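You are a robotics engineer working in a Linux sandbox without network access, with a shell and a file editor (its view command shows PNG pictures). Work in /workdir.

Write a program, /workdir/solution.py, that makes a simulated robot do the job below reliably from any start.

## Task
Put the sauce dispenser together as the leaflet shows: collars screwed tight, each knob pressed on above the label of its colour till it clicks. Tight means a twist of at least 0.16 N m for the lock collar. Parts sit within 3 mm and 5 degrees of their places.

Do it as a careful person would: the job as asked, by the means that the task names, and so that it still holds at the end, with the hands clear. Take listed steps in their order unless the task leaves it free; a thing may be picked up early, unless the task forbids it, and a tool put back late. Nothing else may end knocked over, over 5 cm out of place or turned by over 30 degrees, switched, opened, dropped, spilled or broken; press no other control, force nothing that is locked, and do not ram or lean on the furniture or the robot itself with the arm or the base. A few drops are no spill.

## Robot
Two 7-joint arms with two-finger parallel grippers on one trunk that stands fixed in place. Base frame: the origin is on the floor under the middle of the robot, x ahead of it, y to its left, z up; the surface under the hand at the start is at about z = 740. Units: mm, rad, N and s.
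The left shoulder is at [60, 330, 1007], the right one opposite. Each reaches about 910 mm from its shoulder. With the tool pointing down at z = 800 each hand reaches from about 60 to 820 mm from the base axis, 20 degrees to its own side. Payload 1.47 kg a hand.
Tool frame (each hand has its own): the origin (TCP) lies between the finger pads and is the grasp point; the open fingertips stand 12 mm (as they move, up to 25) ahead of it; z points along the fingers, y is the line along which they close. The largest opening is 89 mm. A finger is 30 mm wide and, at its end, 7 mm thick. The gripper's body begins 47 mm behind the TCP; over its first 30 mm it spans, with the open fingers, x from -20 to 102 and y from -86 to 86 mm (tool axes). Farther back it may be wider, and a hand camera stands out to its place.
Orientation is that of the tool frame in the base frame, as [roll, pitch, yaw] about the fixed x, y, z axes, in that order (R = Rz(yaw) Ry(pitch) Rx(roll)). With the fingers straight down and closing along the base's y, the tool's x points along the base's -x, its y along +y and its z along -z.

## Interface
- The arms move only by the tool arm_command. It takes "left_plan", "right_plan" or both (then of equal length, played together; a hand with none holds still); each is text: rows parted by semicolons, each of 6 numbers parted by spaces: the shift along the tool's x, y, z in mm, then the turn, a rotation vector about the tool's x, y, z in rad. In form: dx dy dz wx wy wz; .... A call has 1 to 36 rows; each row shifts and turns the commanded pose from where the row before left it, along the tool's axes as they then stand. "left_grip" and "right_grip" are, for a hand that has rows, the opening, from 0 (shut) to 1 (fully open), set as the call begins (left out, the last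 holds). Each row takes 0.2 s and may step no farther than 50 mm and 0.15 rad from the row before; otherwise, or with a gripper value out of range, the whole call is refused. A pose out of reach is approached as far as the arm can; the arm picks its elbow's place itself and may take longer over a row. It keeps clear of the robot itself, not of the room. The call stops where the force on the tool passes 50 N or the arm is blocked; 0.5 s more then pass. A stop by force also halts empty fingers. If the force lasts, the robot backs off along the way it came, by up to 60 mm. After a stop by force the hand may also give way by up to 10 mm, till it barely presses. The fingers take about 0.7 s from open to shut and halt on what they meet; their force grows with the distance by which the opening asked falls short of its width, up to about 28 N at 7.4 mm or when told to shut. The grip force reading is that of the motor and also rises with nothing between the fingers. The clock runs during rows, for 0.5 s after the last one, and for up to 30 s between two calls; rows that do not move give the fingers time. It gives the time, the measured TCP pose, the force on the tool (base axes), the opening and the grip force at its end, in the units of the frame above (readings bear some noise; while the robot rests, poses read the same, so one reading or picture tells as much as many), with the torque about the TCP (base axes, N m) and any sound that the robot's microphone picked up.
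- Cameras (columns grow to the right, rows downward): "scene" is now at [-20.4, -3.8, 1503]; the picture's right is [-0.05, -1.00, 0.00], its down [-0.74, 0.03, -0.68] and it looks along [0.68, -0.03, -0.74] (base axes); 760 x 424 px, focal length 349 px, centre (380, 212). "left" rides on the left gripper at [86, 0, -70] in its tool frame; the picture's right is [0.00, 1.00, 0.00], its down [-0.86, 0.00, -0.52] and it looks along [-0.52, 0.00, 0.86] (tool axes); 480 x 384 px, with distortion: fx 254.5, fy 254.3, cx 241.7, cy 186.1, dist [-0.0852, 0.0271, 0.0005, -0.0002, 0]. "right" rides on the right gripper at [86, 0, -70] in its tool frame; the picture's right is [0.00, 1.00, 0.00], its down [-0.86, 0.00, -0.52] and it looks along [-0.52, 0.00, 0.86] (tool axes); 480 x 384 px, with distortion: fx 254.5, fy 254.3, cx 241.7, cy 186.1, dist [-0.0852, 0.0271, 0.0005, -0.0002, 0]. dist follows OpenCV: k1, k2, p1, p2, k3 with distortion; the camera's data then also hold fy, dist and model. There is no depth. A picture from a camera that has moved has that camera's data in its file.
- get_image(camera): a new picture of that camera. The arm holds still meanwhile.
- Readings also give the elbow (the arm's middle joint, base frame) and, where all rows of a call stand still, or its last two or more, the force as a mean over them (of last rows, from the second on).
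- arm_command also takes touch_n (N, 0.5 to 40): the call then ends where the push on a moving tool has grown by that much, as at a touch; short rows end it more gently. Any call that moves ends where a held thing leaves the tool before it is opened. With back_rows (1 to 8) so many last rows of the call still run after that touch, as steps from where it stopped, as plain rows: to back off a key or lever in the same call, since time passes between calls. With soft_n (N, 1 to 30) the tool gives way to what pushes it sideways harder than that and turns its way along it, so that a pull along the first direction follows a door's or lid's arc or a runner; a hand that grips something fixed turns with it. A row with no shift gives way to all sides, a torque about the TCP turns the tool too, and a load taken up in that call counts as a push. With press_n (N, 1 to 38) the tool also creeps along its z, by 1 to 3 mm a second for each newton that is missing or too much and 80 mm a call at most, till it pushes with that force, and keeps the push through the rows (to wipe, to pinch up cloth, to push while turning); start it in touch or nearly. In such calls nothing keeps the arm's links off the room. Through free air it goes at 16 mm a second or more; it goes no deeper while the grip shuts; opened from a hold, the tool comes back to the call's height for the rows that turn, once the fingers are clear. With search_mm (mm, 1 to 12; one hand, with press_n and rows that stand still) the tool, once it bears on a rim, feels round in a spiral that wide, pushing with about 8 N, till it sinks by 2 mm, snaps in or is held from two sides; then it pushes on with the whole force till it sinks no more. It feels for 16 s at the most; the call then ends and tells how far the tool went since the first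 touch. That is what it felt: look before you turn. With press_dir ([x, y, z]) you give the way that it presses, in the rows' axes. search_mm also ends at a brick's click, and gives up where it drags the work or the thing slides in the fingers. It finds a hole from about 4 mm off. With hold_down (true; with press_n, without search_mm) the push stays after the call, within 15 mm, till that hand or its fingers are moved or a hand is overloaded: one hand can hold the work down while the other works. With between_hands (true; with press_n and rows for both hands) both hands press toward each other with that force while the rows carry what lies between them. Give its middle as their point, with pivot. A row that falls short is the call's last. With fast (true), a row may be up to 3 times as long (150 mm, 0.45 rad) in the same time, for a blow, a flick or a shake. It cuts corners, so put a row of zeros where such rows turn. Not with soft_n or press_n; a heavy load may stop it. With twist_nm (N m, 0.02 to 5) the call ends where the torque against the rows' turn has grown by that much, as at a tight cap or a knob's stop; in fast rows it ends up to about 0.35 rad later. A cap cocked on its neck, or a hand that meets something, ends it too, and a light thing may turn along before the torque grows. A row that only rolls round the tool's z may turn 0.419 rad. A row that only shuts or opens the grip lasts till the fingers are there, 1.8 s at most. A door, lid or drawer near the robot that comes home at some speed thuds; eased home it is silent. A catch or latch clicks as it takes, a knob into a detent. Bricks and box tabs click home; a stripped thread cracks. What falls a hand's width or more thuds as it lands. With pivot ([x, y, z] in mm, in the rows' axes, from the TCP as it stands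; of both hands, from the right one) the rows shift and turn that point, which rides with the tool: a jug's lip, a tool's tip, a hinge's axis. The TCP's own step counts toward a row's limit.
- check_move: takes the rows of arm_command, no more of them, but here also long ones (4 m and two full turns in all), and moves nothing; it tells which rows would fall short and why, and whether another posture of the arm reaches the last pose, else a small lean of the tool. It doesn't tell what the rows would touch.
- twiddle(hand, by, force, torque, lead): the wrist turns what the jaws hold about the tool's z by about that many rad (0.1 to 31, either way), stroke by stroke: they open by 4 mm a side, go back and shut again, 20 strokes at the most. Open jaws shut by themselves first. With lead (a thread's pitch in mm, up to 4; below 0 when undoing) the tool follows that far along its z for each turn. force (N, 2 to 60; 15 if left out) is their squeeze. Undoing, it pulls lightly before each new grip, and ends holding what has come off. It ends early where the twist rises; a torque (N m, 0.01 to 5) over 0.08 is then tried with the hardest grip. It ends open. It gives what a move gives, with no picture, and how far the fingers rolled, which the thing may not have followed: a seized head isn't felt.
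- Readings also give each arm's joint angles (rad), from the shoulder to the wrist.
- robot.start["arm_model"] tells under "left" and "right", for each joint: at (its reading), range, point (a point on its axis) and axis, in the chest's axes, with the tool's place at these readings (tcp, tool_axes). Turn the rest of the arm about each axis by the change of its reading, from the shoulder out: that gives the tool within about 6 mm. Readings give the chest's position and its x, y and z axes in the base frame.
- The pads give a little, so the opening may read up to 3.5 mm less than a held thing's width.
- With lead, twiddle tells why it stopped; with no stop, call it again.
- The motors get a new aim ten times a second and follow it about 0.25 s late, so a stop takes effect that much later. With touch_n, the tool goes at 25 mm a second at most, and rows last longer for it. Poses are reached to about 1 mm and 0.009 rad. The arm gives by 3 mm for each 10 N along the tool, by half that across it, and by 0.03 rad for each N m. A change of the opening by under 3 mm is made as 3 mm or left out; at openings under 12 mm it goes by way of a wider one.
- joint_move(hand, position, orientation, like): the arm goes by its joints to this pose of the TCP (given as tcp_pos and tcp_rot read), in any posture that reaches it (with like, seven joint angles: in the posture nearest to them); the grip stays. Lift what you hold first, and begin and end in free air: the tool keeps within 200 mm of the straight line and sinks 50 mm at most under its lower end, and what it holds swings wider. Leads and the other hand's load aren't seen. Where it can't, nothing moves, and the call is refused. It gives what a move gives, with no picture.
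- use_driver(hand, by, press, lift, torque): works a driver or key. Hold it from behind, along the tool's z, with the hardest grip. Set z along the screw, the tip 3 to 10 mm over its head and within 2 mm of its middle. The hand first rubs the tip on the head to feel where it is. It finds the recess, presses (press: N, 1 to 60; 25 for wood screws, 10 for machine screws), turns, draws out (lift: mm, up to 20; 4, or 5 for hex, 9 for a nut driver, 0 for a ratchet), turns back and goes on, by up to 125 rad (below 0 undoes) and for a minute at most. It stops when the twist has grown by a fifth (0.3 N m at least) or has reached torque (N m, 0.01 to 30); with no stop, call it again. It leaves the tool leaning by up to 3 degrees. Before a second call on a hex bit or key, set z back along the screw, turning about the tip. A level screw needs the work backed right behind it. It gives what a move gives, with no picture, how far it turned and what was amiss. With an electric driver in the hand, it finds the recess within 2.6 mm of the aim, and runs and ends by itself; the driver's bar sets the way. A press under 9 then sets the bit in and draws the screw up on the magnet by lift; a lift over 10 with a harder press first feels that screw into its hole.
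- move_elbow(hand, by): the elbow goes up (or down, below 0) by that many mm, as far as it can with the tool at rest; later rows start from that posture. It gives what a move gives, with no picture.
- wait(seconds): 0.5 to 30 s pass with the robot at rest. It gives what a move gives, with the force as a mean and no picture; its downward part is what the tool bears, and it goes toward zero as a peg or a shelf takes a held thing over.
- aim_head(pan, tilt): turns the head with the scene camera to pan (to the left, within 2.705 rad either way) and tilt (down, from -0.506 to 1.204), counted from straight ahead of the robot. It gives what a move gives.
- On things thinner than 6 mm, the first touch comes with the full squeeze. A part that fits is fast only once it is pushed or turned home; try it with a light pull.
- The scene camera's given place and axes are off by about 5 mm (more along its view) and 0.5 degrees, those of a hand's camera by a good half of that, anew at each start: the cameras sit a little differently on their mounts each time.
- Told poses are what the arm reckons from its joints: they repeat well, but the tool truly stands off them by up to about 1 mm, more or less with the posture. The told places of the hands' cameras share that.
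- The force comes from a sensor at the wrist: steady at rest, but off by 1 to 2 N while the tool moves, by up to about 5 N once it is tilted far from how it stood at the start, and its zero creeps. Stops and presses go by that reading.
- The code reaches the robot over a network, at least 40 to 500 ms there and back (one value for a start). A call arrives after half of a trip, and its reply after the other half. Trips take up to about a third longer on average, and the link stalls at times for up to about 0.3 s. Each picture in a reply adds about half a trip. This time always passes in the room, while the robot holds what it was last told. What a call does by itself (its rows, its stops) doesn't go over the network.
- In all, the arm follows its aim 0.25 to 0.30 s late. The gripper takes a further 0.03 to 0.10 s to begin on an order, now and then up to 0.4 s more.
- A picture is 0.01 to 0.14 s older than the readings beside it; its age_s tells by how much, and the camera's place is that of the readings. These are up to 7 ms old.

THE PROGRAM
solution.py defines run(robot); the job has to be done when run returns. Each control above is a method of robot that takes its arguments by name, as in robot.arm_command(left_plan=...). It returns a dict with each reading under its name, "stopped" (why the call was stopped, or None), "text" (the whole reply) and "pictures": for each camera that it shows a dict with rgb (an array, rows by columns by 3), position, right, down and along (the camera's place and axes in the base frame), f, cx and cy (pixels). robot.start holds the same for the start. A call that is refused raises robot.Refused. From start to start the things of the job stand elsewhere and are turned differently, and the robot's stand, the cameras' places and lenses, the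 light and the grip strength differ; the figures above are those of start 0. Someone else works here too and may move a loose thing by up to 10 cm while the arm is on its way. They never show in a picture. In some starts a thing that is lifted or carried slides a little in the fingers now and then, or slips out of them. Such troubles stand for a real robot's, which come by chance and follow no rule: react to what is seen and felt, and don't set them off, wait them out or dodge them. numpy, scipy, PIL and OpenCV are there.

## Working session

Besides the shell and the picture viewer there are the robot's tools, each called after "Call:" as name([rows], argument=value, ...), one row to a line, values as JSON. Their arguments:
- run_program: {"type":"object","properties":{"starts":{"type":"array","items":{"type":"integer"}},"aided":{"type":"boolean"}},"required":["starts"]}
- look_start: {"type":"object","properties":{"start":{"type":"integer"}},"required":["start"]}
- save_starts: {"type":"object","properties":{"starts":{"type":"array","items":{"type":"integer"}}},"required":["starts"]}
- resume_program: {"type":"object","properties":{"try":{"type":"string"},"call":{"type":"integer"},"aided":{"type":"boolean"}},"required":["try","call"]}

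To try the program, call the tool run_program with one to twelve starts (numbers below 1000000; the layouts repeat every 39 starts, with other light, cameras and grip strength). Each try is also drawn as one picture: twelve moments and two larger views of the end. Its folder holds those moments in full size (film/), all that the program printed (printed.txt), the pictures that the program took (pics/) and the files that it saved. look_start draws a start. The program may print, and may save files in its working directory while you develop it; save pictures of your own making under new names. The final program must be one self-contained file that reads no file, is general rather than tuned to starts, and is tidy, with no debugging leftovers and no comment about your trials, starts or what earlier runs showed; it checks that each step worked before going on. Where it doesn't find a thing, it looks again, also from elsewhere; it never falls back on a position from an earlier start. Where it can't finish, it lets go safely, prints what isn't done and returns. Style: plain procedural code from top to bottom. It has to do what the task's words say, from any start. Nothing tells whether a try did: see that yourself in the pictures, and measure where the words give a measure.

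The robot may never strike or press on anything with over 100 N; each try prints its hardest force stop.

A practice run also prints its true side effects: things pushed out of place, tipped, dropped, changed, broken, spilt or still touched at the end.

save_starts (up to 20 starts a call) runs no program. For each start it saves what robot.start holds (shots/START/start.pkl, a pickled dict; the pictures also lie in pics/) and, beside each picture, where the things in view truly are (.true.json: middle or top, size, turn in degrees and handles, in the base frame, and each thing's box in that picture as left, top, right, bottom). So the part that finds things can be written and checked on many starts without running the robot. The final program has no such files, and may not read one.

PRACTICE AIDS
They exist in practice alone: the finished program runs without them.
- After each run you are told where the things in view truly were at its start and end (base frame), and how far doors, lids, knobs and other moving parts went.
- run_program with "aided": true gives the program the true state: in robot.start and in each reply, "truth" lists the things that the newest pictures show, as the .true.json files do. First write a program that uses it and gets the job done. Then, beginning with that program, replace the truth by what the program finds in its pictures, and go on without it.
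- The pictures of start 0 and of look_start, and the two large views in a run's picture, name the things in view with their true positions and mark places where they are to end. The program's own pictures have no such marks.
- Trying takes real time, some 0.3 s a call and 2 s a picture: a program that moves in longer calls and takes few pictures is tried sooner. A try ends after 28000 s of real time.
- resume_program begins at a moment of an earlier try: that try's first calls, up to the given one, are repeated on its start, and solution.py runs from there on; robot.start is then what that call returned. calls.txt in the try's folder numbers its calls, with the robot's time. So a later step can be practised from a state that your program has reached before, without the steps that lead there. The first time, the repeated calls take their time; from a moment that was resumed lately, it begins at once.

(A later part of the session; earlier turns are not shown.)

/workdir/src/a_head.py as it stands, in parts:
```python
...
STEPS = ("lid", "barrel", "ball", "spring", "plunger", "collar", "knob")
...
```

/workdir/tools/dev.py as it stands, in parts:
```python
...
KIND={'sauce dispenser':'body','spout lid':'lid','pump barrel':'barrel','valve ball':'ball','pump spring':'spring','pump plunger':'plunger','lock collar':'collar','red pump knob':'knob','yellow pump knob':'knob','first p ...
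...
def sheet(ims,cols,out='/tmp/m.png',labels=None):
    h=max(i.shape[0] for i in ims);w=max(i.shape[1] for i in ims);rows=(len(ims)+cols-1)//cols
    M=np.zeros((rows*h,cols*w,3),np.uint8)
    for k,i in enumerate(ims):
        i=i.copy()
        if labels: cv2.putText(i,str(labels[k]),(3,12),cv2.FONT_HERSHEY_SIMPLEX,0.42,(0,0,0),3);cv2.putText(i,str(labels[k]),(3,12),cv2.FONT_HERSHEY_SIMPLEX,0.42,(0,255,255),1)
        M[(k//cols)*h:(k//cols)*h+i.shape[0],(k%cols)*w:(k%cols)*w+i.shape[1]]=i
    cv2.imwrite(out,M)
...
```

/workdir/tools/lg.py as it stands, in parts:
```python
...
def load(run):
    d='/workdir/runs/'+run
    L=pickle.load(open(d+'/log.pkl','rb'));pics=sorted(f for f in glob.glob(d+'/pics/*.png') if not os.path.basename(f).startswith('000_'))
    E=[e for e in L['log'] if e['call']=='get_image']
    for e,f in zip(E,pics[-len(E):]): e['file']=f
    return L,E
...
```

```bash
cd /workdir; cat > /tmp/a.py <<'E'
exec(open('/workdir/tools/lg.py').read())
for s in (2,9,11,13):
    L,E=load('019_start%d'%s)
    T={}
    for e in E:
        for t in e['reply'].get('truth') or []:
            if KIND.get(t['name']) in STEPS[1:]: T.setdefault(t['name'],{})[tuple(t['centre'])]=(e['n'],t.get('tilt'),t.get('yaw'),t.get('foot_top_z'))
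    print(s,len(E),[e['stage'] for e in E[-3:]])
    last=E[-1]['n']
    for k,v in T.items():
        for c,x in v.items():
            if x[1] and x[1]>20: print('  ',k,c,x)
print(E[-1]['reply']['truth'][0])
E
python3 /tmp/a.py
```

```text
2 60 [[('final_close',)], [('final_close',)], [('final_close',)]]
   pump barrel (518.0, 301.0, 764.0) (93, 82, 86.0, [729.0, 798.0])
   pump barrel (518.0, 303.0, 764.0) (123, 82, 90.0, [729.0, 798.0])
   pump barrel (512.0, 309.0, 759.0) (293, 87, 5.0, [736.0, 782.0])
   pump barrel (611.0, -318.0, 763.0) (293, 87, -97.0, [740.0, 786.0])
   pump spring (600.0, -8.0, 844.0) (293, 90, -90.0, [827.0, 861.0])
   pump spring (614.0, -150.0, 844.0) (293, 90, 82.0, [828.0, 859.0])
   pump plunger (598.0, 298.0, 750.0) (123, 95, 121.0, [731.0, 769.0])
   pump plunger (598.0, 297.0, 750.0) (135, 95, 126.0, [731.0, 769.0])
   pump plunger (598.0, 296.0, 750.0) (293, 95, -168.0, [733.0, 767.0])
   pump plunger (667.0, -427.0, 754.0) (293, 95, -86.0, [732.0, 776.0])
   lock collar (607.0, 185.0, 752.0) (293, 180, 5.0, [744.0, 761.0])
   lock collar (455.0, -278.0, 748.0) (293, 180, -147.0, [740.0, 757.0])
9 28 [[('pick_up', 'left', 'collar')], [('pick_up', 'left', 'knob')], [('pick_up', 'left', 'ball')]]
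   pump barrel (577.0, 334.0, 763.0) (124, 87, 16.0, [740.0, 786.0])
   pump barrel (577.0, 333.0, 763.0) (145, 87, 16.0, [740.0, 786.0])
   pump spring (619.0, 241.0, 756.0) (145, 90, -120.0, [740.0, 771.0])
   pump plunger (707.0, 378.0, 757.0) (124, 85, -39.0, [738.0, 776.0])
   pump plunger (708.0, 377.0, 757.0) (145, 85, -39.0, [738.0, 776.0])
   red pump knob (603.0, 54.0, 849.0) (145, 137, -119.0, [823.0, 874.0])
11 31 [[('pick_up', 'right', 'plunger')], [('pick_up', 'right', 'spring')], [('pick_up', 'right', 'spring')]]
   pump barrel (699.0, 231.0, 763.0) (166, 87, -123.0, [740.0, 786.0])
   pump spring (495.0, 102.0, 752.0) (166, 90, 41.0, [735.0, 769.0])
   lock collar (470.0, 251.0, 748.0) (166, 180, -13.0, [740.0, 757.0])
   red pump knob (582.0, 353.0, 758.0) (166, 99, 36.0, [734.0, 781.0])
13 34 [[('pick_up', 'right', 'collar')], [('pick_up', 'right', 'knob')], [('pick_up', 'right', 'ball')]]
   pump barrel (492.0, 260.0, 759.0) (126, 87, -127.0, [736.0, 782.0])
   pump barrel (481.0, 250.0, 759.0) (214, 87, -137.0, [736.0, 782.0])
   pump barrel (511.0, -199.0, 759.0) (214, 87, -62.0, [736.0, 782.0])
   pump spring (525.0, -16.0, 844.0) (214, 90, -104.0, [832.0, 856.0])
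   pump spring (418.0, -351.0, 752.0) (214, 90, 64.0, [735.0, 769.0])
   pump plunger (669.0, 336.0, 750.0) (214, 95, -105.0, [730.0, 770.0])
   pump plunger (725.0, 45.0, 755.0) (214, 87, -15.0, [737.0, 772.0])
   lock collar (617.0, 221.0, 752.0) (214, 180, 151.0, [744.0, 761.0])
   red pump knob (492.0, 195.0, 758.0) (214, 99, -46.0, [731.0, 785.0])
{'name': 'sauce dispenser', 'centre': [568.0, -86.0, 784.0], 'size': [240.0, 140.0, 88.0], 'yaw': -31.0, 'tilt': 0, 'foot_top_z': [740.0, 828.0]}
```

```bash
cd /workdir; cat > /tmp/a.py <<'E'
import pickle,glob,numpy as np
np.set_printoptions(precision=2,suppress=True,linewidth=200)
for f in sorted(glob.glob('/workdir/runs/01[789]_start*/log.pkl')):
    L=pickle.load(open(f,'rb'))['log']
    out=[]
    for h in ('left','right'):
        seq=[(e['n'],e['call'],np.array(e['reply'][h+'_joint angles']),e['reply'][h+'_tcp_pos'],e['reply'][h+'_width'],e['reply'][h+'_grasp_force']) for e in L if h+'_joint angles' in e['reply']]
        hi=[i for i,s in enumerate(seq) if s[2][0]>1.7]
        groups=[i for i in hi if i-1 not in hi]
        for i in groups:
            if seq[i][0]<4: continue
            print(f.split('/')[3],h)
            last=None
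            for s in seq[max(i-14,0):i+3]:
                if last is None or np.abs(s[2]-last).max()>0.15: print('    ',s[0],s[1],s[2],np.array(s[3]),s[4],s[5]);last=s[2]
E
python3 /tmp/a.py | head -150
```

```text
017_start0 left
     93 arm_command [ 0.66 -0.87 -0.89  2.48 -0.69  1.16  0.17] [397.9 469.  981.7] 88.7 0.1
     111 arm_command [ 2.93 -1.03 -2.3   1.07 -0.86  0.96  0.36] [804.  156.7 897.2] 50.0 0.1
017_start0 right
     75 arm_command [ 1.3   0.61 -0.75  1.61  0.46  1.11  2.08] [508.   54.4 886.7] 12.1 28.2
     84 arm_command [ 1.34 -0.04 -0.71  2.43 -0.07  0.34  0.05] [461.7 -35.9 902.1] 88.7 0.0
     87 arm_command [ 0.54  0.91 -0.64  1.17  0.65  0.85 -0.31] [ 804.3 -214.5  896.1] 50.0 0.1
     93 arm_command [ 1.86  0.11 -1.19  2.09 -0.18  0.7   0.74] [496.8  -5.5 970.8] 32.4 28.6
017_start0 right
     90 arm_command [ 0.53  0.95 -0.61  1.21  0.67  0.77 -0.33] [ 803.5 -215.2  857. ] 50.0 0.0
     93 arm_command [ 1.86  0.11 -1.19  2.09 -0.18  0.7   0.74] [496.8  -5.5 970.8] 32.4 28.6
     97 arm_command [ 1.69  0.31 -1.02  2.19  0.07  0.48  0.61] [497.9  -4.5 892. ] 32.4 27.9
     107 arm_command [ 1.68 -0.06 -1.06  2.43 -0.13  0.35  0.1 ] [462.4 -35.7 903. ] 88.7 0.0
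     110 arm_command [ 0.71 -0.9  -0.93  2.47 -0.72  1.18  0.18] [ 401.  -469.9  978.8] 88.7 0.1
017_start10 left
     254 arm_command [ 0.61 -0.8  -0.86  2.48 -0.62  1.11  0.1 ] [401.6 470.1 981. ] 88.9 0.1
     270 arm_command [ 2.53 -0.84 -2.1   1.78 -0.84  1.04 -0.74] [609.7 197.8 809.8] 60.8 0.1
     272 arm_command [ 0.72 -0.56 -0.86  2.54 -0.64  0.61  0.3 ] [493.  390.9 969.5] 88.9 0.0
017_start10 left
     257 arm_command [ 0.61 -0.8  -0.86  2.48 -0.62  1.11  0.1 ] [401.6 470.1 981. ] 88.9 0.0
     270 arm_command [ 2.53 -0.84 -2.1   1.78 -0.84  1.04 -0.74] [609.7 197.8 809.8] 60.8 0.1
     272 arm_command [ 0.72 -0.56 -0.86  2.54 -0.64  0.61  0.3 ] [493.  390.9 969.5] 88.9 0.0
     275 arm_command [ 2.16 -0.46 -2.15  1.83 -0.56  0.65  0.26] [692.9 391.  969.9] 88.9 0.0
     277 arm_command [ 2.59 -0.39 -2.39  1.6  -0.43  1.28  1.69] [627.3 326.3 988.2] 88.9 0.0
     279 arm_command [ 2.8  -0.64 -2.23  1.51 -0.81  0.95  0.78] [709.3 130.4 971.6] 88.9 0.0
017_start10 right
     128 arm_command [ 0.38 -0.68 -0.71  2.51 -0.44  1.01 -0.05] [ 399.8 -469.2  979.9] 88.9 0.1
     133 arm_command [ 0.59  0.47 -0.76  2.06  0.46  0.78 -0.5 ] [ 563.1 -395.9  810.7] 32.7 0.0
     139 arm_command [ 0.77  0.65 -0.59  1.39  0.37  1.22 -0.17] [ 646.4 -115.9  916.8] 16.0 22.7
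     145 arm_command [ 1.35  0.41 -0.95  2.04  0.12  0.56  0.66] [ 592.5 -104.5  901.6] 88.9 0.1
     147 arm_command [ 1.85 -0.34 -1.95  2.5  -0.08  0.24 -0.77] [ 527.6 -323.5  821.7] 88.9 0.1
     150 arm_command [ 2.48 -0.43 -2.35  2.05 -0.42  0.83  0.29] [ 567.1 -290.5  831.7] 40.3 0.1
017_start10 right
     343 arm_command [ 0.9  -1.12 -0.98  2.44 -0.92  1.37  0.35] [ 400.4 -469.6  980.6] 88.9 0.0
     357 arm_command [ 1.67 -0.85 -1.7   2.3  -1.05  1.04  0.73] [ 489.  -372.2  807.1] 52.8 0.0
017_start10 right
     346 arm_command [ 0.9  -1.12 -0.98  2.44 -0.92  1.37  0.35] [ 400.5 -469.6  980.5] 88.9 0.1
     357 arm_command [ 1.67 -0.85 -1.7   2.3  -1.05  1.04  0.73] [ 489.  -372.2  807.1] 52.8 0.0
     363 arm_command [ 2.78 -0.89 -1.86  1.23 -0.83  1.57  0.33] [ 641.5 -116.5  985.4] 35.7 22.5
017_start2 left
     72 arm_command [ 0.68 -0.88 -0.91  2.48 -0.7   1.16  0.17] [400.5 470.1 979.1] 88.9 0.1
     89 arm_command [ 3.06 -1.11 -2.09  0.86 -0.89  1.52 -0.23] [710.1 104.5 898.4] 50.0 0.0
017_start2 left
     151 arm_command [ 0.95 -1.19 -0.99  2.44 -0.96  1.43  0.38] [400.5 469.5 979.4] 88.9 0.1
     167 arm_command [ 2.01 -0.85 -1.63  2.5  -1.54  0.73  1.03] [463.9 133.3 822.7] 88.9 0.0
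     170 arm_command [ 2.41 -0.95 -1.74  2.01 -1.04  1.19  0.5 ] [510.4 113.4 830.9] 40.7 0.1
017_start2 left
     253 arm_command [ 1.01 -1.28 -0.99  2.43 -1.02  1.51  0.43] [399.6 469.6 979.7] 88.9 0.1
     269 arm_command [ 2.26 -0.89 -1.81  2.09 -1.03  1.08  1.57] [524.2 183.7 809.8] 60.8 0.1
017_start2 right
     111 arm_command [ 0.5  -0.73 -0.8   2.49 -0.53  1.06  0.03] [ 401.3 -470.   981. ] 88.9 0.0
     131 arm_command [ 1.94 -0.47 -2.01  2.23 -0.83  0.9  -0.94] [ 506.3 -416.4  813.6] 24.8 0.1
017_start2 right
     323 arm_command [ 0.93 -1.15 -0.98  2.44 -0.94  1.4   0.36] [ 400.6 -468.9  980.9] 88.9 0.0
     336 arm_command [ 1.48 -0.81 -1.57  2.49 -1.04  0.99  0.75] [ 435.8 -361.4  807. ] 52.9 0.0
     338 arm_command [ 1.12 -0.99 -1.11  2.48 -1.13  0.98  0.63] [ 492.2 -389.7  970.6] 88.9 0.0
     341 arm_command [ 1.93 -0.88 -1.68  1.77 -1.14  0.96  0.56] [ 693.2 -391.5  969.7] 88.9 0.1
     343 arm_command [ 2.29 -0.62 -1.9   1.57 -0.74  1.42  1.87] [ 626.9 -326.2  988.7] 88.9 0.1
     345 arm_command [ 2.63 -0.88 -1.84  1.48 -1.17  1.16  0.91] [ 709.  -130.3  971.6] 88.9 0.2
017_start2 right
     335 arm_command [ 0.93 -1.15 -0.98  2.44 -0.93  1.4   0.36] [ 400.6 -468.8  980.9] 88.9 0.0
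     336 arm_command [ 1.48 -0.81 -1.57  2.49 -1.04  0.99  0.75] [ 435.8 -361.4  807. ] 52.9 0.0
     338 arm_command [ 1.12 -0.99 -1.11  2.48 -1.13  0.98  0.63] [ 492.2 -389.7  970.6] 88.9 0.0
     341 arm_command [ 1.93 -0.88 -1.68  1.77 -1.14  0.96  0.56] [ 693.2 -391.5  969.7] 88.9 0.1
     343 arm_command [ 2.29 -0.62 -1.9   1.57 -0.74  1.42  1.87] [ 626.9 -326.2  988.7] 88.9 0.1
     345 arm_command [ 2.63 -0.88 -1.84  1.48 -1.17  1.16  0.91] [ 709.  -130.3  971.6] 88.9 0.2
     347 arm_command [ 2.41 -1.02 -1.5   1.54 -0.97  1.56 -0.55] [ 606.4 -163.   991.5] 88.9 0.1
     349 arm_command [ 1.96 -0.64 -1.3   2.23 -1.12  0.99  1.22] [ 522.9 -129.7  970.1] 88.9 0.0
     352 arm_command [ 1.23 -1.16 -1.38  2.75 -1.23  1.26  0.87] [ 351.2 -342.6  806.4] 52.9 0.1
     355 arm_command [ 1.3  -1.13 -1.55  2.75 -1.38  1.18  0.93] [ 352.9 -344.9  766. ] 52.9 0.0
     357 arm_command [ 1.24 -1.14 -1.4   2.75 -1.25  1.24  0.88] [ 353.2 -344.6  801.6] 35.6 27.7
     358 arm_command [ 2.37 -0.79 -1.57  1.72 -0.81  1.46  0.5 ] [ 551.8 -139.5  984.2] 35.6 27.9
017_start3 left
     122 arm_command [ 0.67 -0.89 -0.9   2.48 -0.7   1.16  0.17] [398.7 469.6 980. ] 88.8 0.1
     139 arm_command [ 3.06 -1.24 -1.91  0.78 -1.16  1.39  0.32] [766.6  92.5 897.9] 49.9 0.0
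017_start3 right
     95 arm_command [ 1.58  0.71 -1.12  1.74  0.69  1.16  2.08] [493.8  28.5 881.6] 12.0 28.0
     111 arm_command [ 1.91 -0.45 -1.31  2.48 -0.89  0.53  0.65] [437.  -59.1 902.5] 88.8 0.1
     114 arm_command [ 2.68 -0.96 -2.18  1.21 -0.83  1.15  0.37] [ 759.7 -266.   897.6] 49.9 0.0
017_start5 left
     155 arm_command [ 0.72 -0.92 -0.93  2.47 -0.74  1.2   0.2 ] [399.8 469.9 979.7] 88.7 0.0
     171 arm_command [ 2.72 -0.55 -2.36  2.09 -0.96  0.39  0.69] [598.4 118.  821.6] 88.7 0.1
     174 arm_command [ 2.93 -0.87 -2.3   1.45 -0.68  1.12  0.37] [644.1  95.8 830.7] 40.9 0.0
017_start5 right
     131 arm_command [ 0.54 -0.77 -0.82  2.5  -0.58  1.08  0.07] [ 398.7 -468.3  980.5] 88.7 0.1
     136 arm_command [ 0.91  0.35 -0.95  2.29  0.45  0.7  -0.32] [ 510.8 -345.6  806.9] 32.5 0.0
     142 arm_command [ 0.79  0.8  -0.74  1.21  0.53  1.32 -0.2 ] [ 673.3 -113.8  916.7] 16.1 23.6
     148 arm_command [ 1.36  0.66 -1.06  1.85  0.48  0.67  0.42] [633.  -99.5 902.2] 88.7 0.0
     150 arm_command [ 2.49  0.09 -2.23  2.77  0.59  0.04 -0.45] [ 461.5 -277.6  821.8] 88.7 0.1
     153 arm_command [ 2.32 -0.3  -2.18  2.27 -0.37  0.73  0.27] [ 513.4 -273.2  826.4] 41.2 0.0
017_start7 left
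     156 arm_command [ 0.66 -0.86 -0.9   2.48 -0.69  1.15  0.15] [401.1 470.5 979.6] 88.9 0.1
     175 arm_command [ 2.58 -0.26 -2.37  2.44 -0.8   0.17  0.61] [528.3 179.9 821.3] 88.9 0.1
     178 arm_command [ 2.68 -0.6  -2.26  1.89 -0.57  0.93  0.38] [576.7 163.5 831.7] 41.1 0.2
017_start8 left
     79 arm_command [ 0.64 -0.85 -0.89  2.48 -0.67  1.14  0.15] [399.2 470.3 978.5] 88.9 0.0
     97 arm_command [ 2.77 -0.96 -2.33  1.18 -0.82  0.91  0.38] [804.5 254.4 897.2] 50.0 0.1
017_start8 left
     156 arm_command [ 0.93 -1.14 -0.99  2.43 -0.93  1.4   0.35] [401.6 470.1 981.1] 88.9 0.1
     172 arm_command [ 1.85 -0.89 -1.72  2.35 -1.52  0.76  1.01] [548.3 263.6 821.7] 88.9 0.1
     175 arm_command [ 2.25 -0.99 -1.81  1.83 -1.04  1.23  0.63] [599.9 255.5 831.2] 40.7 0.0
017_start8 right
     155 arm_command [ 0.94  0.78 -0.79  1.61  0.62  1.02 -0.55] [ 632.2 -138.7  819. ] 40.7 0.0
     159 arm_command [ 1.    0.83 -0.74  1.1   0.53  1.39 -0.36] [608.2  34.5 936.3] 24.8 28.4
     169 arm_command [ 1.64  0.68 -1.09  1.85  0.53  0.68  0.38] [557.4  35.  902.6] 88.9 0.1
     171 arm_command [ 2.2   0.56 -2.69  2.52  0.41  0.99 -0.73] [ 397.6 -469.4  977.8] 88.9 0.1
018_start0 right
     71 arm_command [ 0.4   0.89 -0.62  1.27  0.52  1.14 -0.27] [ 717.4 -328.3  830.1] 12.1 28.2
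     73 arm_command [ 1.42  0.68 -0.95  1.57  0.58  1.2   2.01] [511.   54.7 902.9] 12.1 28.0
     82 arm_command [ 1.59 -0.04 -0.96  2.43 -0.07  0.34  0.04] [462.  -34.9 901.9] 88.7 0.2
     86 arm_command [ 0.58  0.94 -0.73  1.16  0.73  0.89 -0.34] [ 805.1 -215.4  898.3] 50.0 0.1
     93 arm_command [ 2.09  0.4  -1.49  2.08  0.28  0.72  0.44] [497.   -4.1 968. ] 32.4 28.4
     94 arm_command [ 2.15 -0.25 -2.3   1.56 -0.18  1.41 -0.15] [ 571.4 -470.4 1059.7] 32.4 28.0
018_start14 left
     212 arm_command [ 0.71  0.37 -1.2   1.55  0.35  1.46 -0.51] [ 570.   468.9 1060.2] 88.9 0.1
     235 arm_command [ 2.26 -0.33 -1.96  2.5  -0.06  0.24 -0.77] [492.1 147.3 821.9] 88.9 0.1
     236 arm_command [ 0.72  0.38 -1.22  1.55  0.36  1.46 -0.53] [ 569.9  470.  1059.9] 88.9 0.0
     238 arm_command [ 2.26 -0.34 -1.98  2.5  -0.08  0.23 -0.76] [493.5 147.6 821.1] 88.9 0.1
018_start14 left
     218 arm_command [ 0.71  0.37 -1.2   1.55  0.35  1.46 -0.51] [ 570.3  468.7 1060.3] 88.9 0.1
     235 arm_command [ 2.26 -0.33 -1.96  2.5  -0.06  0.24 -0.77] [492.1 147.3 821.9] 88.9 0.1
     236 arm_command [ 0.72  0.38 -1.22  1.55  0.36  1.46 -0.53] [ 569.9  470.  1059.9] 88.9 0.0
     238 arm_command [ 2.26 -0.34 -1.98  2.5  -0.08  0.23 -0.76] [493.5 147.6 821.1] 88.9 0.1
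     242 arm_command [ 1.09  0.6  -0.91  1.91  0.9   1.19  0.73] [519.5 107.2 826. ] 40.7 0.0
018_start14 left
     263 arm_command [ 1.03  0.58 -0.88  1.76  0.51  1.05 -0.33] [598.7 164.  872.3] 28.5 0.2
     268 arm_command [ 0.98  0.81 -0.71  0.99  0.49  1.5  -0.21] [594.3 -48.7 976.1] 11.8 27.9
     275 arm_command [ 1.04  0.83 -0.73  1.17  0.53  1.32 -0.26] [595.3 -49.3 913.6] 11.8 28.2
     279 arm_command [ 1.62  0.62 -1.02  1.86  0.41  0.65  0.46] [544.8 -49.9 901.8] 88.5 0.1
     282 arm_command [ 1.91 -0.36 -1.97  1.55 -0.33  1.45 -0.04] [ 570.   470.7 1060.2] 88.9 0.0
     283 joint_move [ 0.2   0.2  -0.53  1.56  0.1   1.41 -0.34] [ 570.3  470.2 1059.8] 88.9 0.1
018_start14 right
     434 arm_command [ 1.45  0.27 -0.89  1.85  0.24  1.12 -0.29] [477.2 -17.6 954.3] 35.7 27.5
     447 arm_command [ 1.49 -0.14 -0.87  2.5  -0.28  0.35  0.21] [441.6 -44.8 902.5] 88.9 0.1
     450 arm_command [ 1.87 -0.39 -1.9   1.56 -0.36  1.45 -0.02] [ 569.6 -470.4 1058.9] 88.9 0.1
     451 joint_move [ 0.19  0.2  -0.52  1.56  0.09  1.41 -0.33] [ 570.  -470.3 1060.5] 88.9 0.1
018_start17 right
     184 arm_command [ 0.56  0.17 -0.38  2.5   0.4   0.09 -0.31] [ 543.6 -273.7  821. ] 88.8 0.1
     188 arm_command [ 0.59  0.44 -0.52  1.93  0.29  0.83 -0.2 ] [ 594.8 -268.3  831. ] 41.1 0.1
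     191 arm_command [ 0.88 -0.13 -0.41  2.31 -0.46  0.59  0.8 ] [ 522.4 -129.7  969.3] 88.4 0.0
     194 arm_command [ 0.67 -0.55 -0.82  2.56 -0.6   0.59  0.28] [ 490.9 -389.7  968.6] 88.4 0.0
     196 arm_command [ 0.74  0.45 -0.96  1.82  0.65  0.69 -0.53] [ 693.4 -391.1  968.2] 88.4 0.0
     198 arm_command [ 1.03  0.73 -1.36  1.58  0.59  1.34  1.04] [ 627.4 -326.5  988.6] 88.4 0.0
     200 arm_command [ 1.07  0.67 -0.98  1.54  0.58  0.84 -0.  ] [ 707.8 -129.8  971.7] 88.4 0.0
     202 arm_command [ 0.88  0.38 -0.75  1.59  0.37  1.25 -1.35] [ 606.5 -162.7  992. ] 88.4 0.1
     205 arm_command [ 0.98  0.22 -0.76  2.47  0.72  0.15 -0.55] [ 542.1 -273.8  822.4] 88.4 0.0
     209 arm_command [ 0.84  0.55 -0.81  1.91  0.51  0.9  -0.34] [ 595.6 -268.7  831.1] 41.1 0.1
     212 arm_command [ 1.39 -0.2  -0.9   2.3  -0.62  0.64  0.9 ] [ 522.  -130.7  970. ] 88.8 0.0
     215 arm_command [ 0.96 -0.77 -1.04  2.51 -0.94  0.78  0.52] [ 492.4 -390.2  969.2] 88.8 0.1
     217 arm_command [ 1.99 -0.65 -1.88  1.8  -0.87  0.78  0.43] [ 692.2 -390.4  969.4] 88.8 0.1Traceback (most recent call last):
  File "/tmp/a.py", line 15, in <module>
    if last is None or np.abs(s[2]-last).max()>0.15: print('    ',s[0],s[1],s[2],np.array(s[3]),s[4],s[5]);last=s[2]
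                                                     ~~~~~^^^^^^^^^^^^^^^^^^^^^^^^^^^^^^^^^^^^^^^^^^^^^^^^
BrokenPipeError: [Errno 32] Broken pipe
```

```bash
cd /workdir; cat > /tmp/a.py <<'E'
import pickle,glob,numpy as np
np.set_printoptions(precision=2,suppress=True,linewidth=200)
for s,a,b in ((11,140,148),(11,166,175),(13,214,226),(9,148,156)):
    L=pickle.load(open(f'/workdir/runs/019_start{s}/log.pkl','rb'))['log']
    h='left' if s==9 else 'right'
    print(s)
    for e in L:
        if a<=e['n']<=b:
            r=e['reply']
            if h+'_joint angles' in r: print(e['n'],e['call'],[k for k in e['args']],np.array(r[h+'_joint angles']),np.array(r[h+'_tcp_pos']),np.array(r[h+'_tcp_rot']),r[h+'_width'],r.get('stopped'))
            else: print(e['n'],e['call'])
S=pickle.load(open('/workdir/shots/0/start.pkl','rb'))
print([j['range'] for j in S['arm_model']['left']['joints']] if 'joints' in S['arm_model']['left'] else S['arm_model']['left'])
E
python3 /tmp/a.py | cut -c1-260
```

```text
11
140 arm_command ['left_plan', 'left_grip'] [ 0.18  0.19 -0.51  1.57  0.09  1.41 -0.33] [ 569.2 -469.3 1060.4] [ 3.14 -0.   -0.  ] 88.7 None
141 arm_command ['left_plan'] [ 0.18  0.19 -0.51  1.57  0.09  1.41 -0.33] [ 569.2 -469.3 1060.4] [ 3.14 -0.   -0.  ] 88.7 None
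142 check_move
143 arm_command ['left_plan'] [ 0.18  0.19 -0.51  1.57  0.09  1.41 -0.33] [ 569.2 -469.3 1060.4] [ 3.14 -0.   -0.  ] 88.7 None
144 arm_command ['left_plan', 'left_grip'] [ 0.18  0.19 -0.51  1.57  0.09  1.41 -0.33] [ 569.2 -469.3 1060.4] [ 3.14 -0.   -0.  ] 88.7 None
145 arm_command ['left_plan'] [ 0.18  0.19 -0.51  1.57  0.09  1.41 -0.33] [ 569.2 -469.3 1060.4] [ 3.14 -0.   -0.  ] 88.7 None
146 check_move
147 arm_command ['left_plan'] [ 0.18  0.19 -0.51  1.57  0.09  1.41 -0.33] [ 569.2 -469.2 1060.4] [ 3.14 -0.   -0.  ] 88.7 None
148 check_move
11
166 get_image
167 arm_command ['right_plan'] [-2.02 -0.51  2.21  2.07  0.55  0.83 -0.74] [ 547.8 -208.1  818.7] [3.14 0.   0.61] 40.5 None
168 arm_command ['right_plan', 'touch_n'] [-2.08 -0.56  2.28  2.08  0.6   0.78 -0.78] [ 547.9 -208.   790.9] [3.14 0.   0.61] 40.5 None
169 arm_command ['right_plan', 'right_grip'] [-2.08 -0.56  2.28  2.08  0.6   0.78 -0.78] [ 547.9 -207.7  791.8] [3.14 0.   0.61] 24.1 None
170 arm_command ['right_plan'] [-2.01 -0.49  2.2   2.07  0.53  0.84 -0.73] [ 547.2 -207.6  826.9] [3.14 0.   0.61] 24.1 None
171 check_move
172 arm_command ['right_plan'] [-2.41 -0.42  1.88  1.54  0.4   1.48 -0.55] [ 571.2 -469.7 1059.2] [-3.14  0.    0.  ] 24.1 None
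173 arm_command ['left_plan'] [-2.4  -0.42  1.88  1.54  0.4   1.48 -0.55] [ 570.9 -469.4 1059.2] [-3.14  0.    0.  ] 24.1 None
13
214 get_image
215 arm_command ['right_plan'] [ 0.1   0.93 -0.5   1.23 -2.69 -1.09  1.06] [ 573.3 -405.5  798.9] [-3.14  0.    1.65] 32.9 None
216 arm_command ['right_plan', 'touch_n'] [ 0.1   0.97 -0.49  1.25 -2.67 -1.03  1.04] [ 573.2 -405.3  770.7] [3.14 0.   1.66] 32.9 None
217 arm_command ['right_plan', 'right_grip'] [ 0.1   0.97 -0.49  1.25 -2.67 -1.03  1.04] [ 573.  -405.1  770.6] [3.14 0.   1.66] 16.1 None
218 arm_command ['right_plan'] [ 0.11  0.92 -0.52  1.24 -2.68 -1.09  1.05] [ 572.7 -405.7  805.6] [3.14 0.   1.66] 16.1 None
219 check_move
220 arm_command ['right_plan'] [-0.18  0.9  -0.13  0.6  -3.05 -1.64  2.19] [ 569.6 -441.9 1005.7] [ 3.14 -0.    0.7 ] 16.1 None
221 arm_command ['left_plan'] [-0.18  0.9  -0.13  0.6  -3.04 -1.64  2.19] [ 570.1 -442.2 1005.2] [ 3.14 -0.    0.7 ] 16.1 None
222 arm_command ['right_plan'] [-0.18  0.91 -0.14  0.57 -3.03 -1.66  2.23] [ 569.  -444.3 1009. ] [ 3.14 -0.    0.65] 16.1 None
223 arm_command ['left_plan'] [-0.18  0.91 -0.14  0.57 -3.03 -1.66  2.23] [ 569.  -444.1 1009.2] [ 3.14 -0.    0.65] 16.1 None
224 arm_command ['right_plan'] [-0.18  0.88 -0.15  0.61 -3.02 -1.64  2.27] [ 567.6 -445.8 1012.6] [ 3.13 -0.01  0.6 ] 16.1 None
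9
148 arm_command ['left_plan', 'left_grip'] [ 1.82 -0.56 -1.89  2.48 -0.92  0.69  0.67] [449.9 325.5 766.9] [-3.13 -0.01 -0.01] 16.1 None
149 arm_command ['left_plan'] [ 1.66 -0.52 -1.68  2.48 -0.81  0.76  0.59] [449.8 326.4 802.3] [-3.13 -0.01 -0.01] 16.1 None
150 check_move
151 arm_command ['left_plan'] [ 2.42 -0.87 -2.21  1.58 -0.76  1.09  0.98] [665.5 343.  819.5] [ 3.14 -0.    0.57] 16.1 None
152 arm_command ['left_plan'] [ 1.82 -0.53 -1.74  1.52 -0.51  1.53  0.08] [ 570.6  469.6 1060.6] [3.13 0.   0.  ] 16.1 None
153 arm_command ['left_plan'] [ 1.8  -0.52 -1.73  1.54 -0.51  1.51  0.08] [ 570.2  470.8 1059.9] [ 3.14 -0.01  0.  ] 16.1 None
{'at': [0.65781, -0.38362, -0.27855, 2.17643, -0.10489, 1.33657, -2.71713], 'range': [[-3.05433, 3.05433], [-2.02458, 2.05949], [-3.05433, 3.05433], [-0.05236, 3.15905], [-3.05433, 3.05433], [-1.65806, 3.10669], [-3.05433, 3.05433]], 'point': [[60.0, 330.0, 0.
```

```bash
cd /workdir; cat > /tmp/a.py <<'E'
exec(open('/workdir/tools/lg.py').read())
L,E=load('019_start2')
C=[e for e in E if e['stage'] and e['stage'][0][0]=='final_close']
S=[e for e in E if e['stage'] and e['stage'][0][0]=='final_survey']
sheet([cv2.imread(e['file']) for e in C],4,'/tmp/m.png')
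sheet([cv2.imread(e['file']) for e in S],4,'/tmp/m2.png')
for t in {(t['name'],tuple(t['centre'])):t for e in S for t in e['reply']['truth']}.values(): print(t)
E
python3 /tmp/a.py | cut -c1-200
```

```text
{'name': 'sauce dispenser', 'centre': [554.0, -80.0, 784.0], 'size': [240.0, 140.0, 88.0], 'yaw': -94.0, 'tilt': 0, 'foot_top_z': [740.0, 828.0]}
{'name': 'spout lid', 'centre': [544.0, -19.0, 854.0], 'size': [116.0, 168.0, 65.0], 'yaw': -94.0, 'tilt': 0, 'foot_top_z': [821.0, 886.0]}
{'name': 'pump barrel', 'centre': [512.0, 309.0, 759.0], 'size': [40.0, 40.0, 110.0], 'yaw': 5.0, 'tilt': 87, 'foot_top_z': [736.0, 782.0]}
{'name': 'valve ball', 'centre': [466.0, 199.0, 748.0], 'size': [16.0, 16.0, 16.0], 'yaw': -146.0, 'tilt': 1, 'foot_top_z': [740.0, 756.0]}
{'name': 'pump spring', 'centre': [600.0, -8.0, 844.0], 'size': [25.0, 24.0, 40.0], 'yaw': -90.0, 'tilt': 90, 'foot_top_z': [827.0, 861.0]}
{'name': 'pump plunger', 'centre': [598.0, 296.0, 750.0], 'size': [25.0, 25.0, 95.0], 'yaw': -168.0, 'tilt': 95, 'foot_top_z': [733.0, 767.0]}
{'name': 'spout lid', 'centre': [534.0, -137.0, 854.0], 'size': [116.0, 168.0, 65.0], 'yaw': -94.0, 'tilt': 0, 'foot_top_z': [821.0, 886.0]}
{'name': 'pump barrel', 'centre': [611.0, -318.0, 763.0], 'size': [40.0, 40.0, 110.0], 'yaw': -97.0, 'tilt': 87, 'foot_top_z': [740.0, 786.0]}
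{'name': 'valve ball', 'centre': [689.0, -397.0, 752.0], 'size': [16.0, 16.0, 16.0], 'yaw': -134.0, 'tilt': 12, 'foot_top_z': [742.0, 762.0]}
{'name': 'pump spring', 'centre': [614.0, -150.0, 844.0], 'size': [25.0, 24.0, 40.0], 'yaw': 82.0, 'tilt': 90, 'foot_top_z': [828.0, 859.0]}
{'name': 'pump plunger', 'centre': [667.0, -427.0, 754.0], 'size': [25.0, 25.0, 95.0], 'yaw': -86.0, 'tilt': 95, 'foot_top_z': [732.0, 776.0]}
{'name': 'lock collar', 'centre': [607.0, 185.0, 752.0], 'size': [44.0, 42.0, 17.0], 'yaw': 5.0, 'tilt': 180, 'foot_top_z': [744.0, 761.0]}
{'name': 'red pump knob', 'centre': [511.0, 345.0, 751.0], 'size': [36.0, 36.0, 23.0], 'yaw': -127.0, 'tilt': 0, 'foot_top_z': [740.0, 763.0]}
{'name': 'lock collar', 'centre': [455.0, -278.0, 748.0], 'size': [44.0, 42.0, 17.0], 'yaw': -147.0, 'tilt': 180, 'foot_top_z': [740.0, 757.0]}
{'name': 'yellow pump knob', 'centre': [522.0, -352.0, 755.0], 'size': [36.0, 36.0, 23.0], 'yaw': 8.0, 'tilt': 0, 'foot_top_z': [744.0, 767.0]}
{'name': 'first pump tray', 'centre': [620.0, 175.0, 753.0], 'size': [220.0, 280.0, 26.0], 'yaw': -90.0, 'tilt': 0, 'foot_top_z': [740.0, 766.0]}
{'name': 'teal t-shirt', 'centre': [704.0, 420.0, 787.0], 'corners': [[848.0, 348.0, 751.0], [810.0, 498.0, 746.0], [632.0, 488.0, 804.0], [627.0, 334.0, 747.0]], 'top_z': 888.0, 'own_corners': [[706.
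{'name': 'laundry basket', 'centre': [727.0, 427.0, 782.0], 'size': [220.0, 290.0, 85.0], 'yaw': -94.0, 'tilt': 0, 'foot_top_z': [740.0, 825.0]}
{'name': 'second pump tray', 'centre': [620.0, -335.0, 753.0], 'size': [220.0, 280.0, 26.0], 'yaw': -90.0, 'tilt': 0, 'foot_top_z': [740.0, 766.0]}
{'name': 'leaflet', 'centre': [881.0, -110.0, 873.0], 'size': [420.0, 193.0, 265.0], 'yaw': -89.0, 'tilt': 0, 'foot_top_z': [740.0, 1005.0]}
```

View /tmp/m.png

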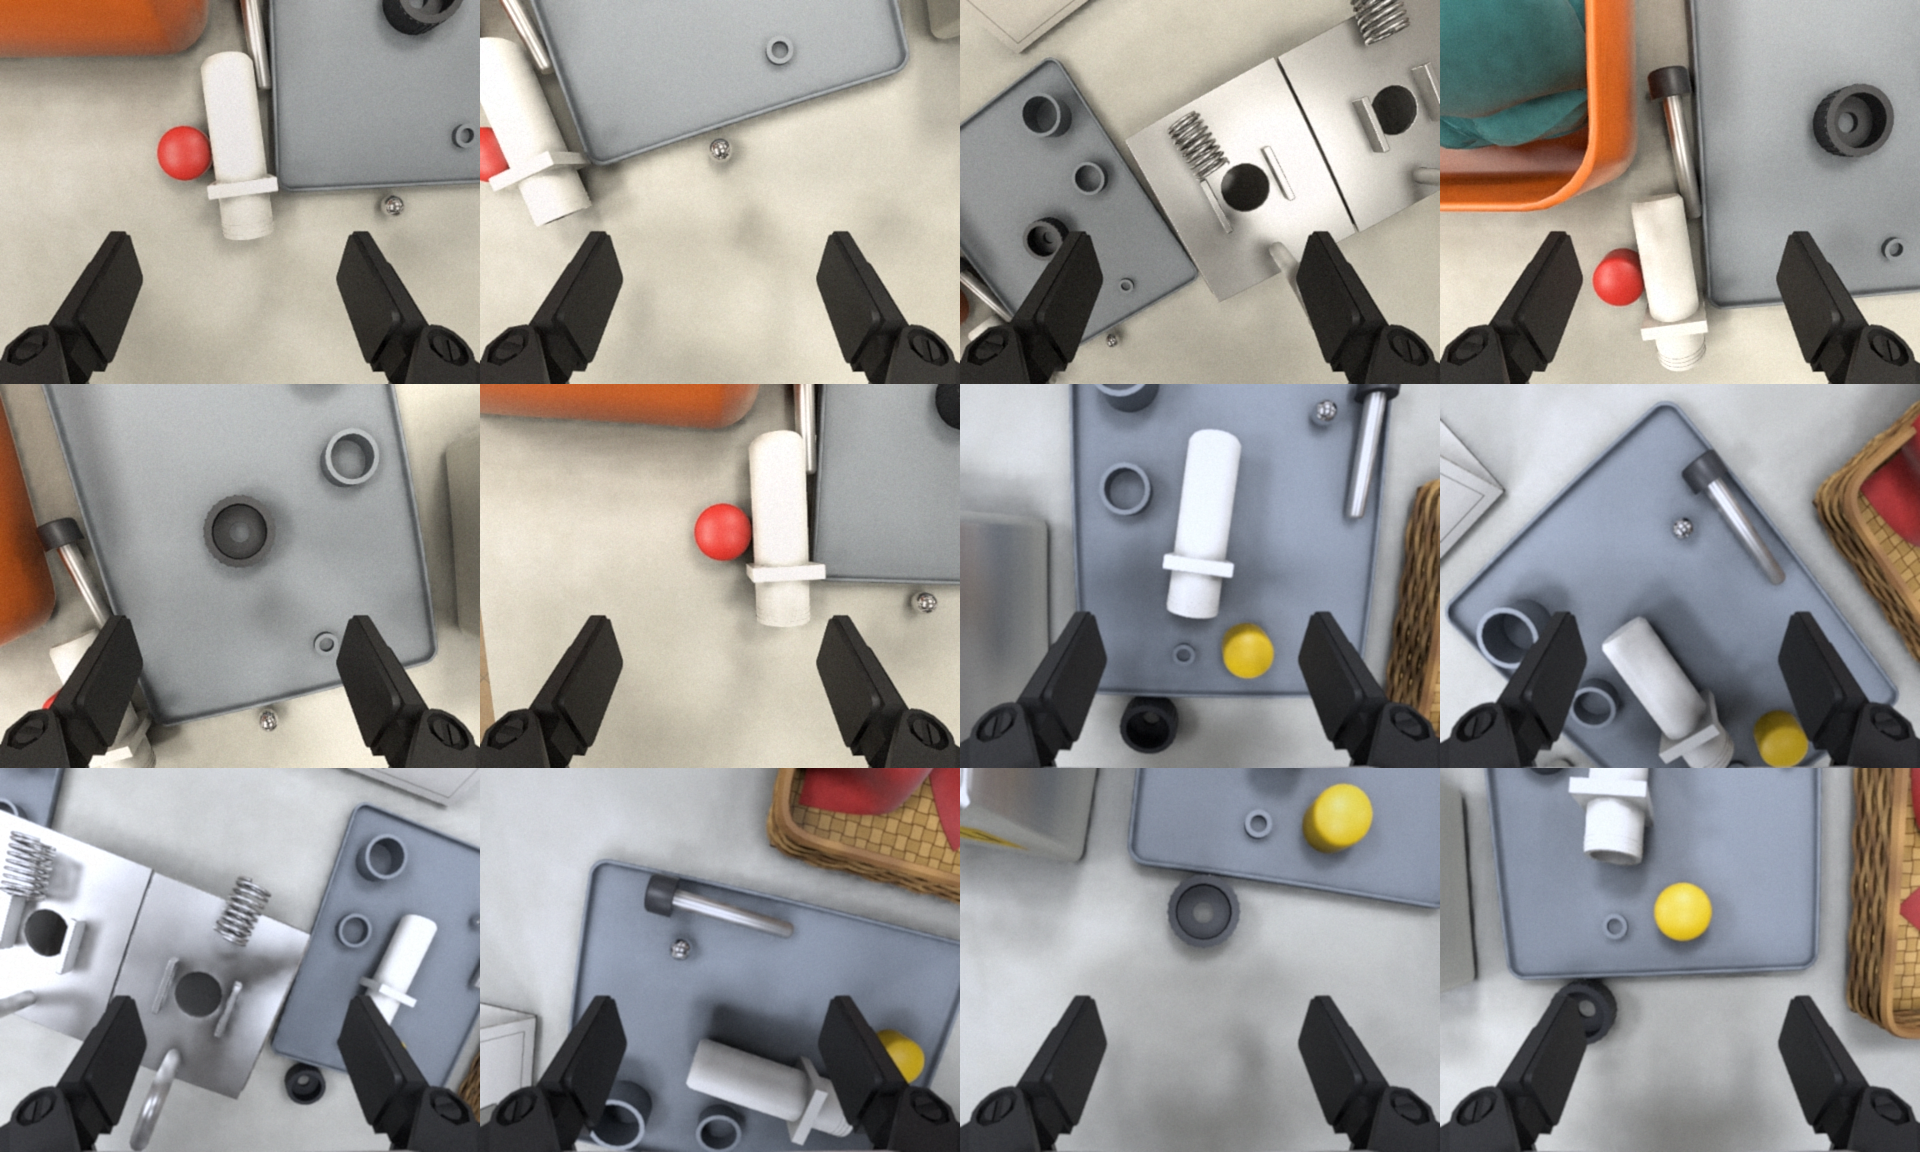

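```bash
cd /workdir; cat > /tmp/a.py <<'E'
exec(open('/workdir/tools/lg.py').read())
L,E=load('019_start2')
S=[e for e in E if e['stage'] and e['stage'][0][0]=='final_survey']
sheet([cv2.imread(e['file']) for e in S[6:]],3,'/tmp/m2.png')
E
python3 /tmp/a.py
```

```text
(no output)
```

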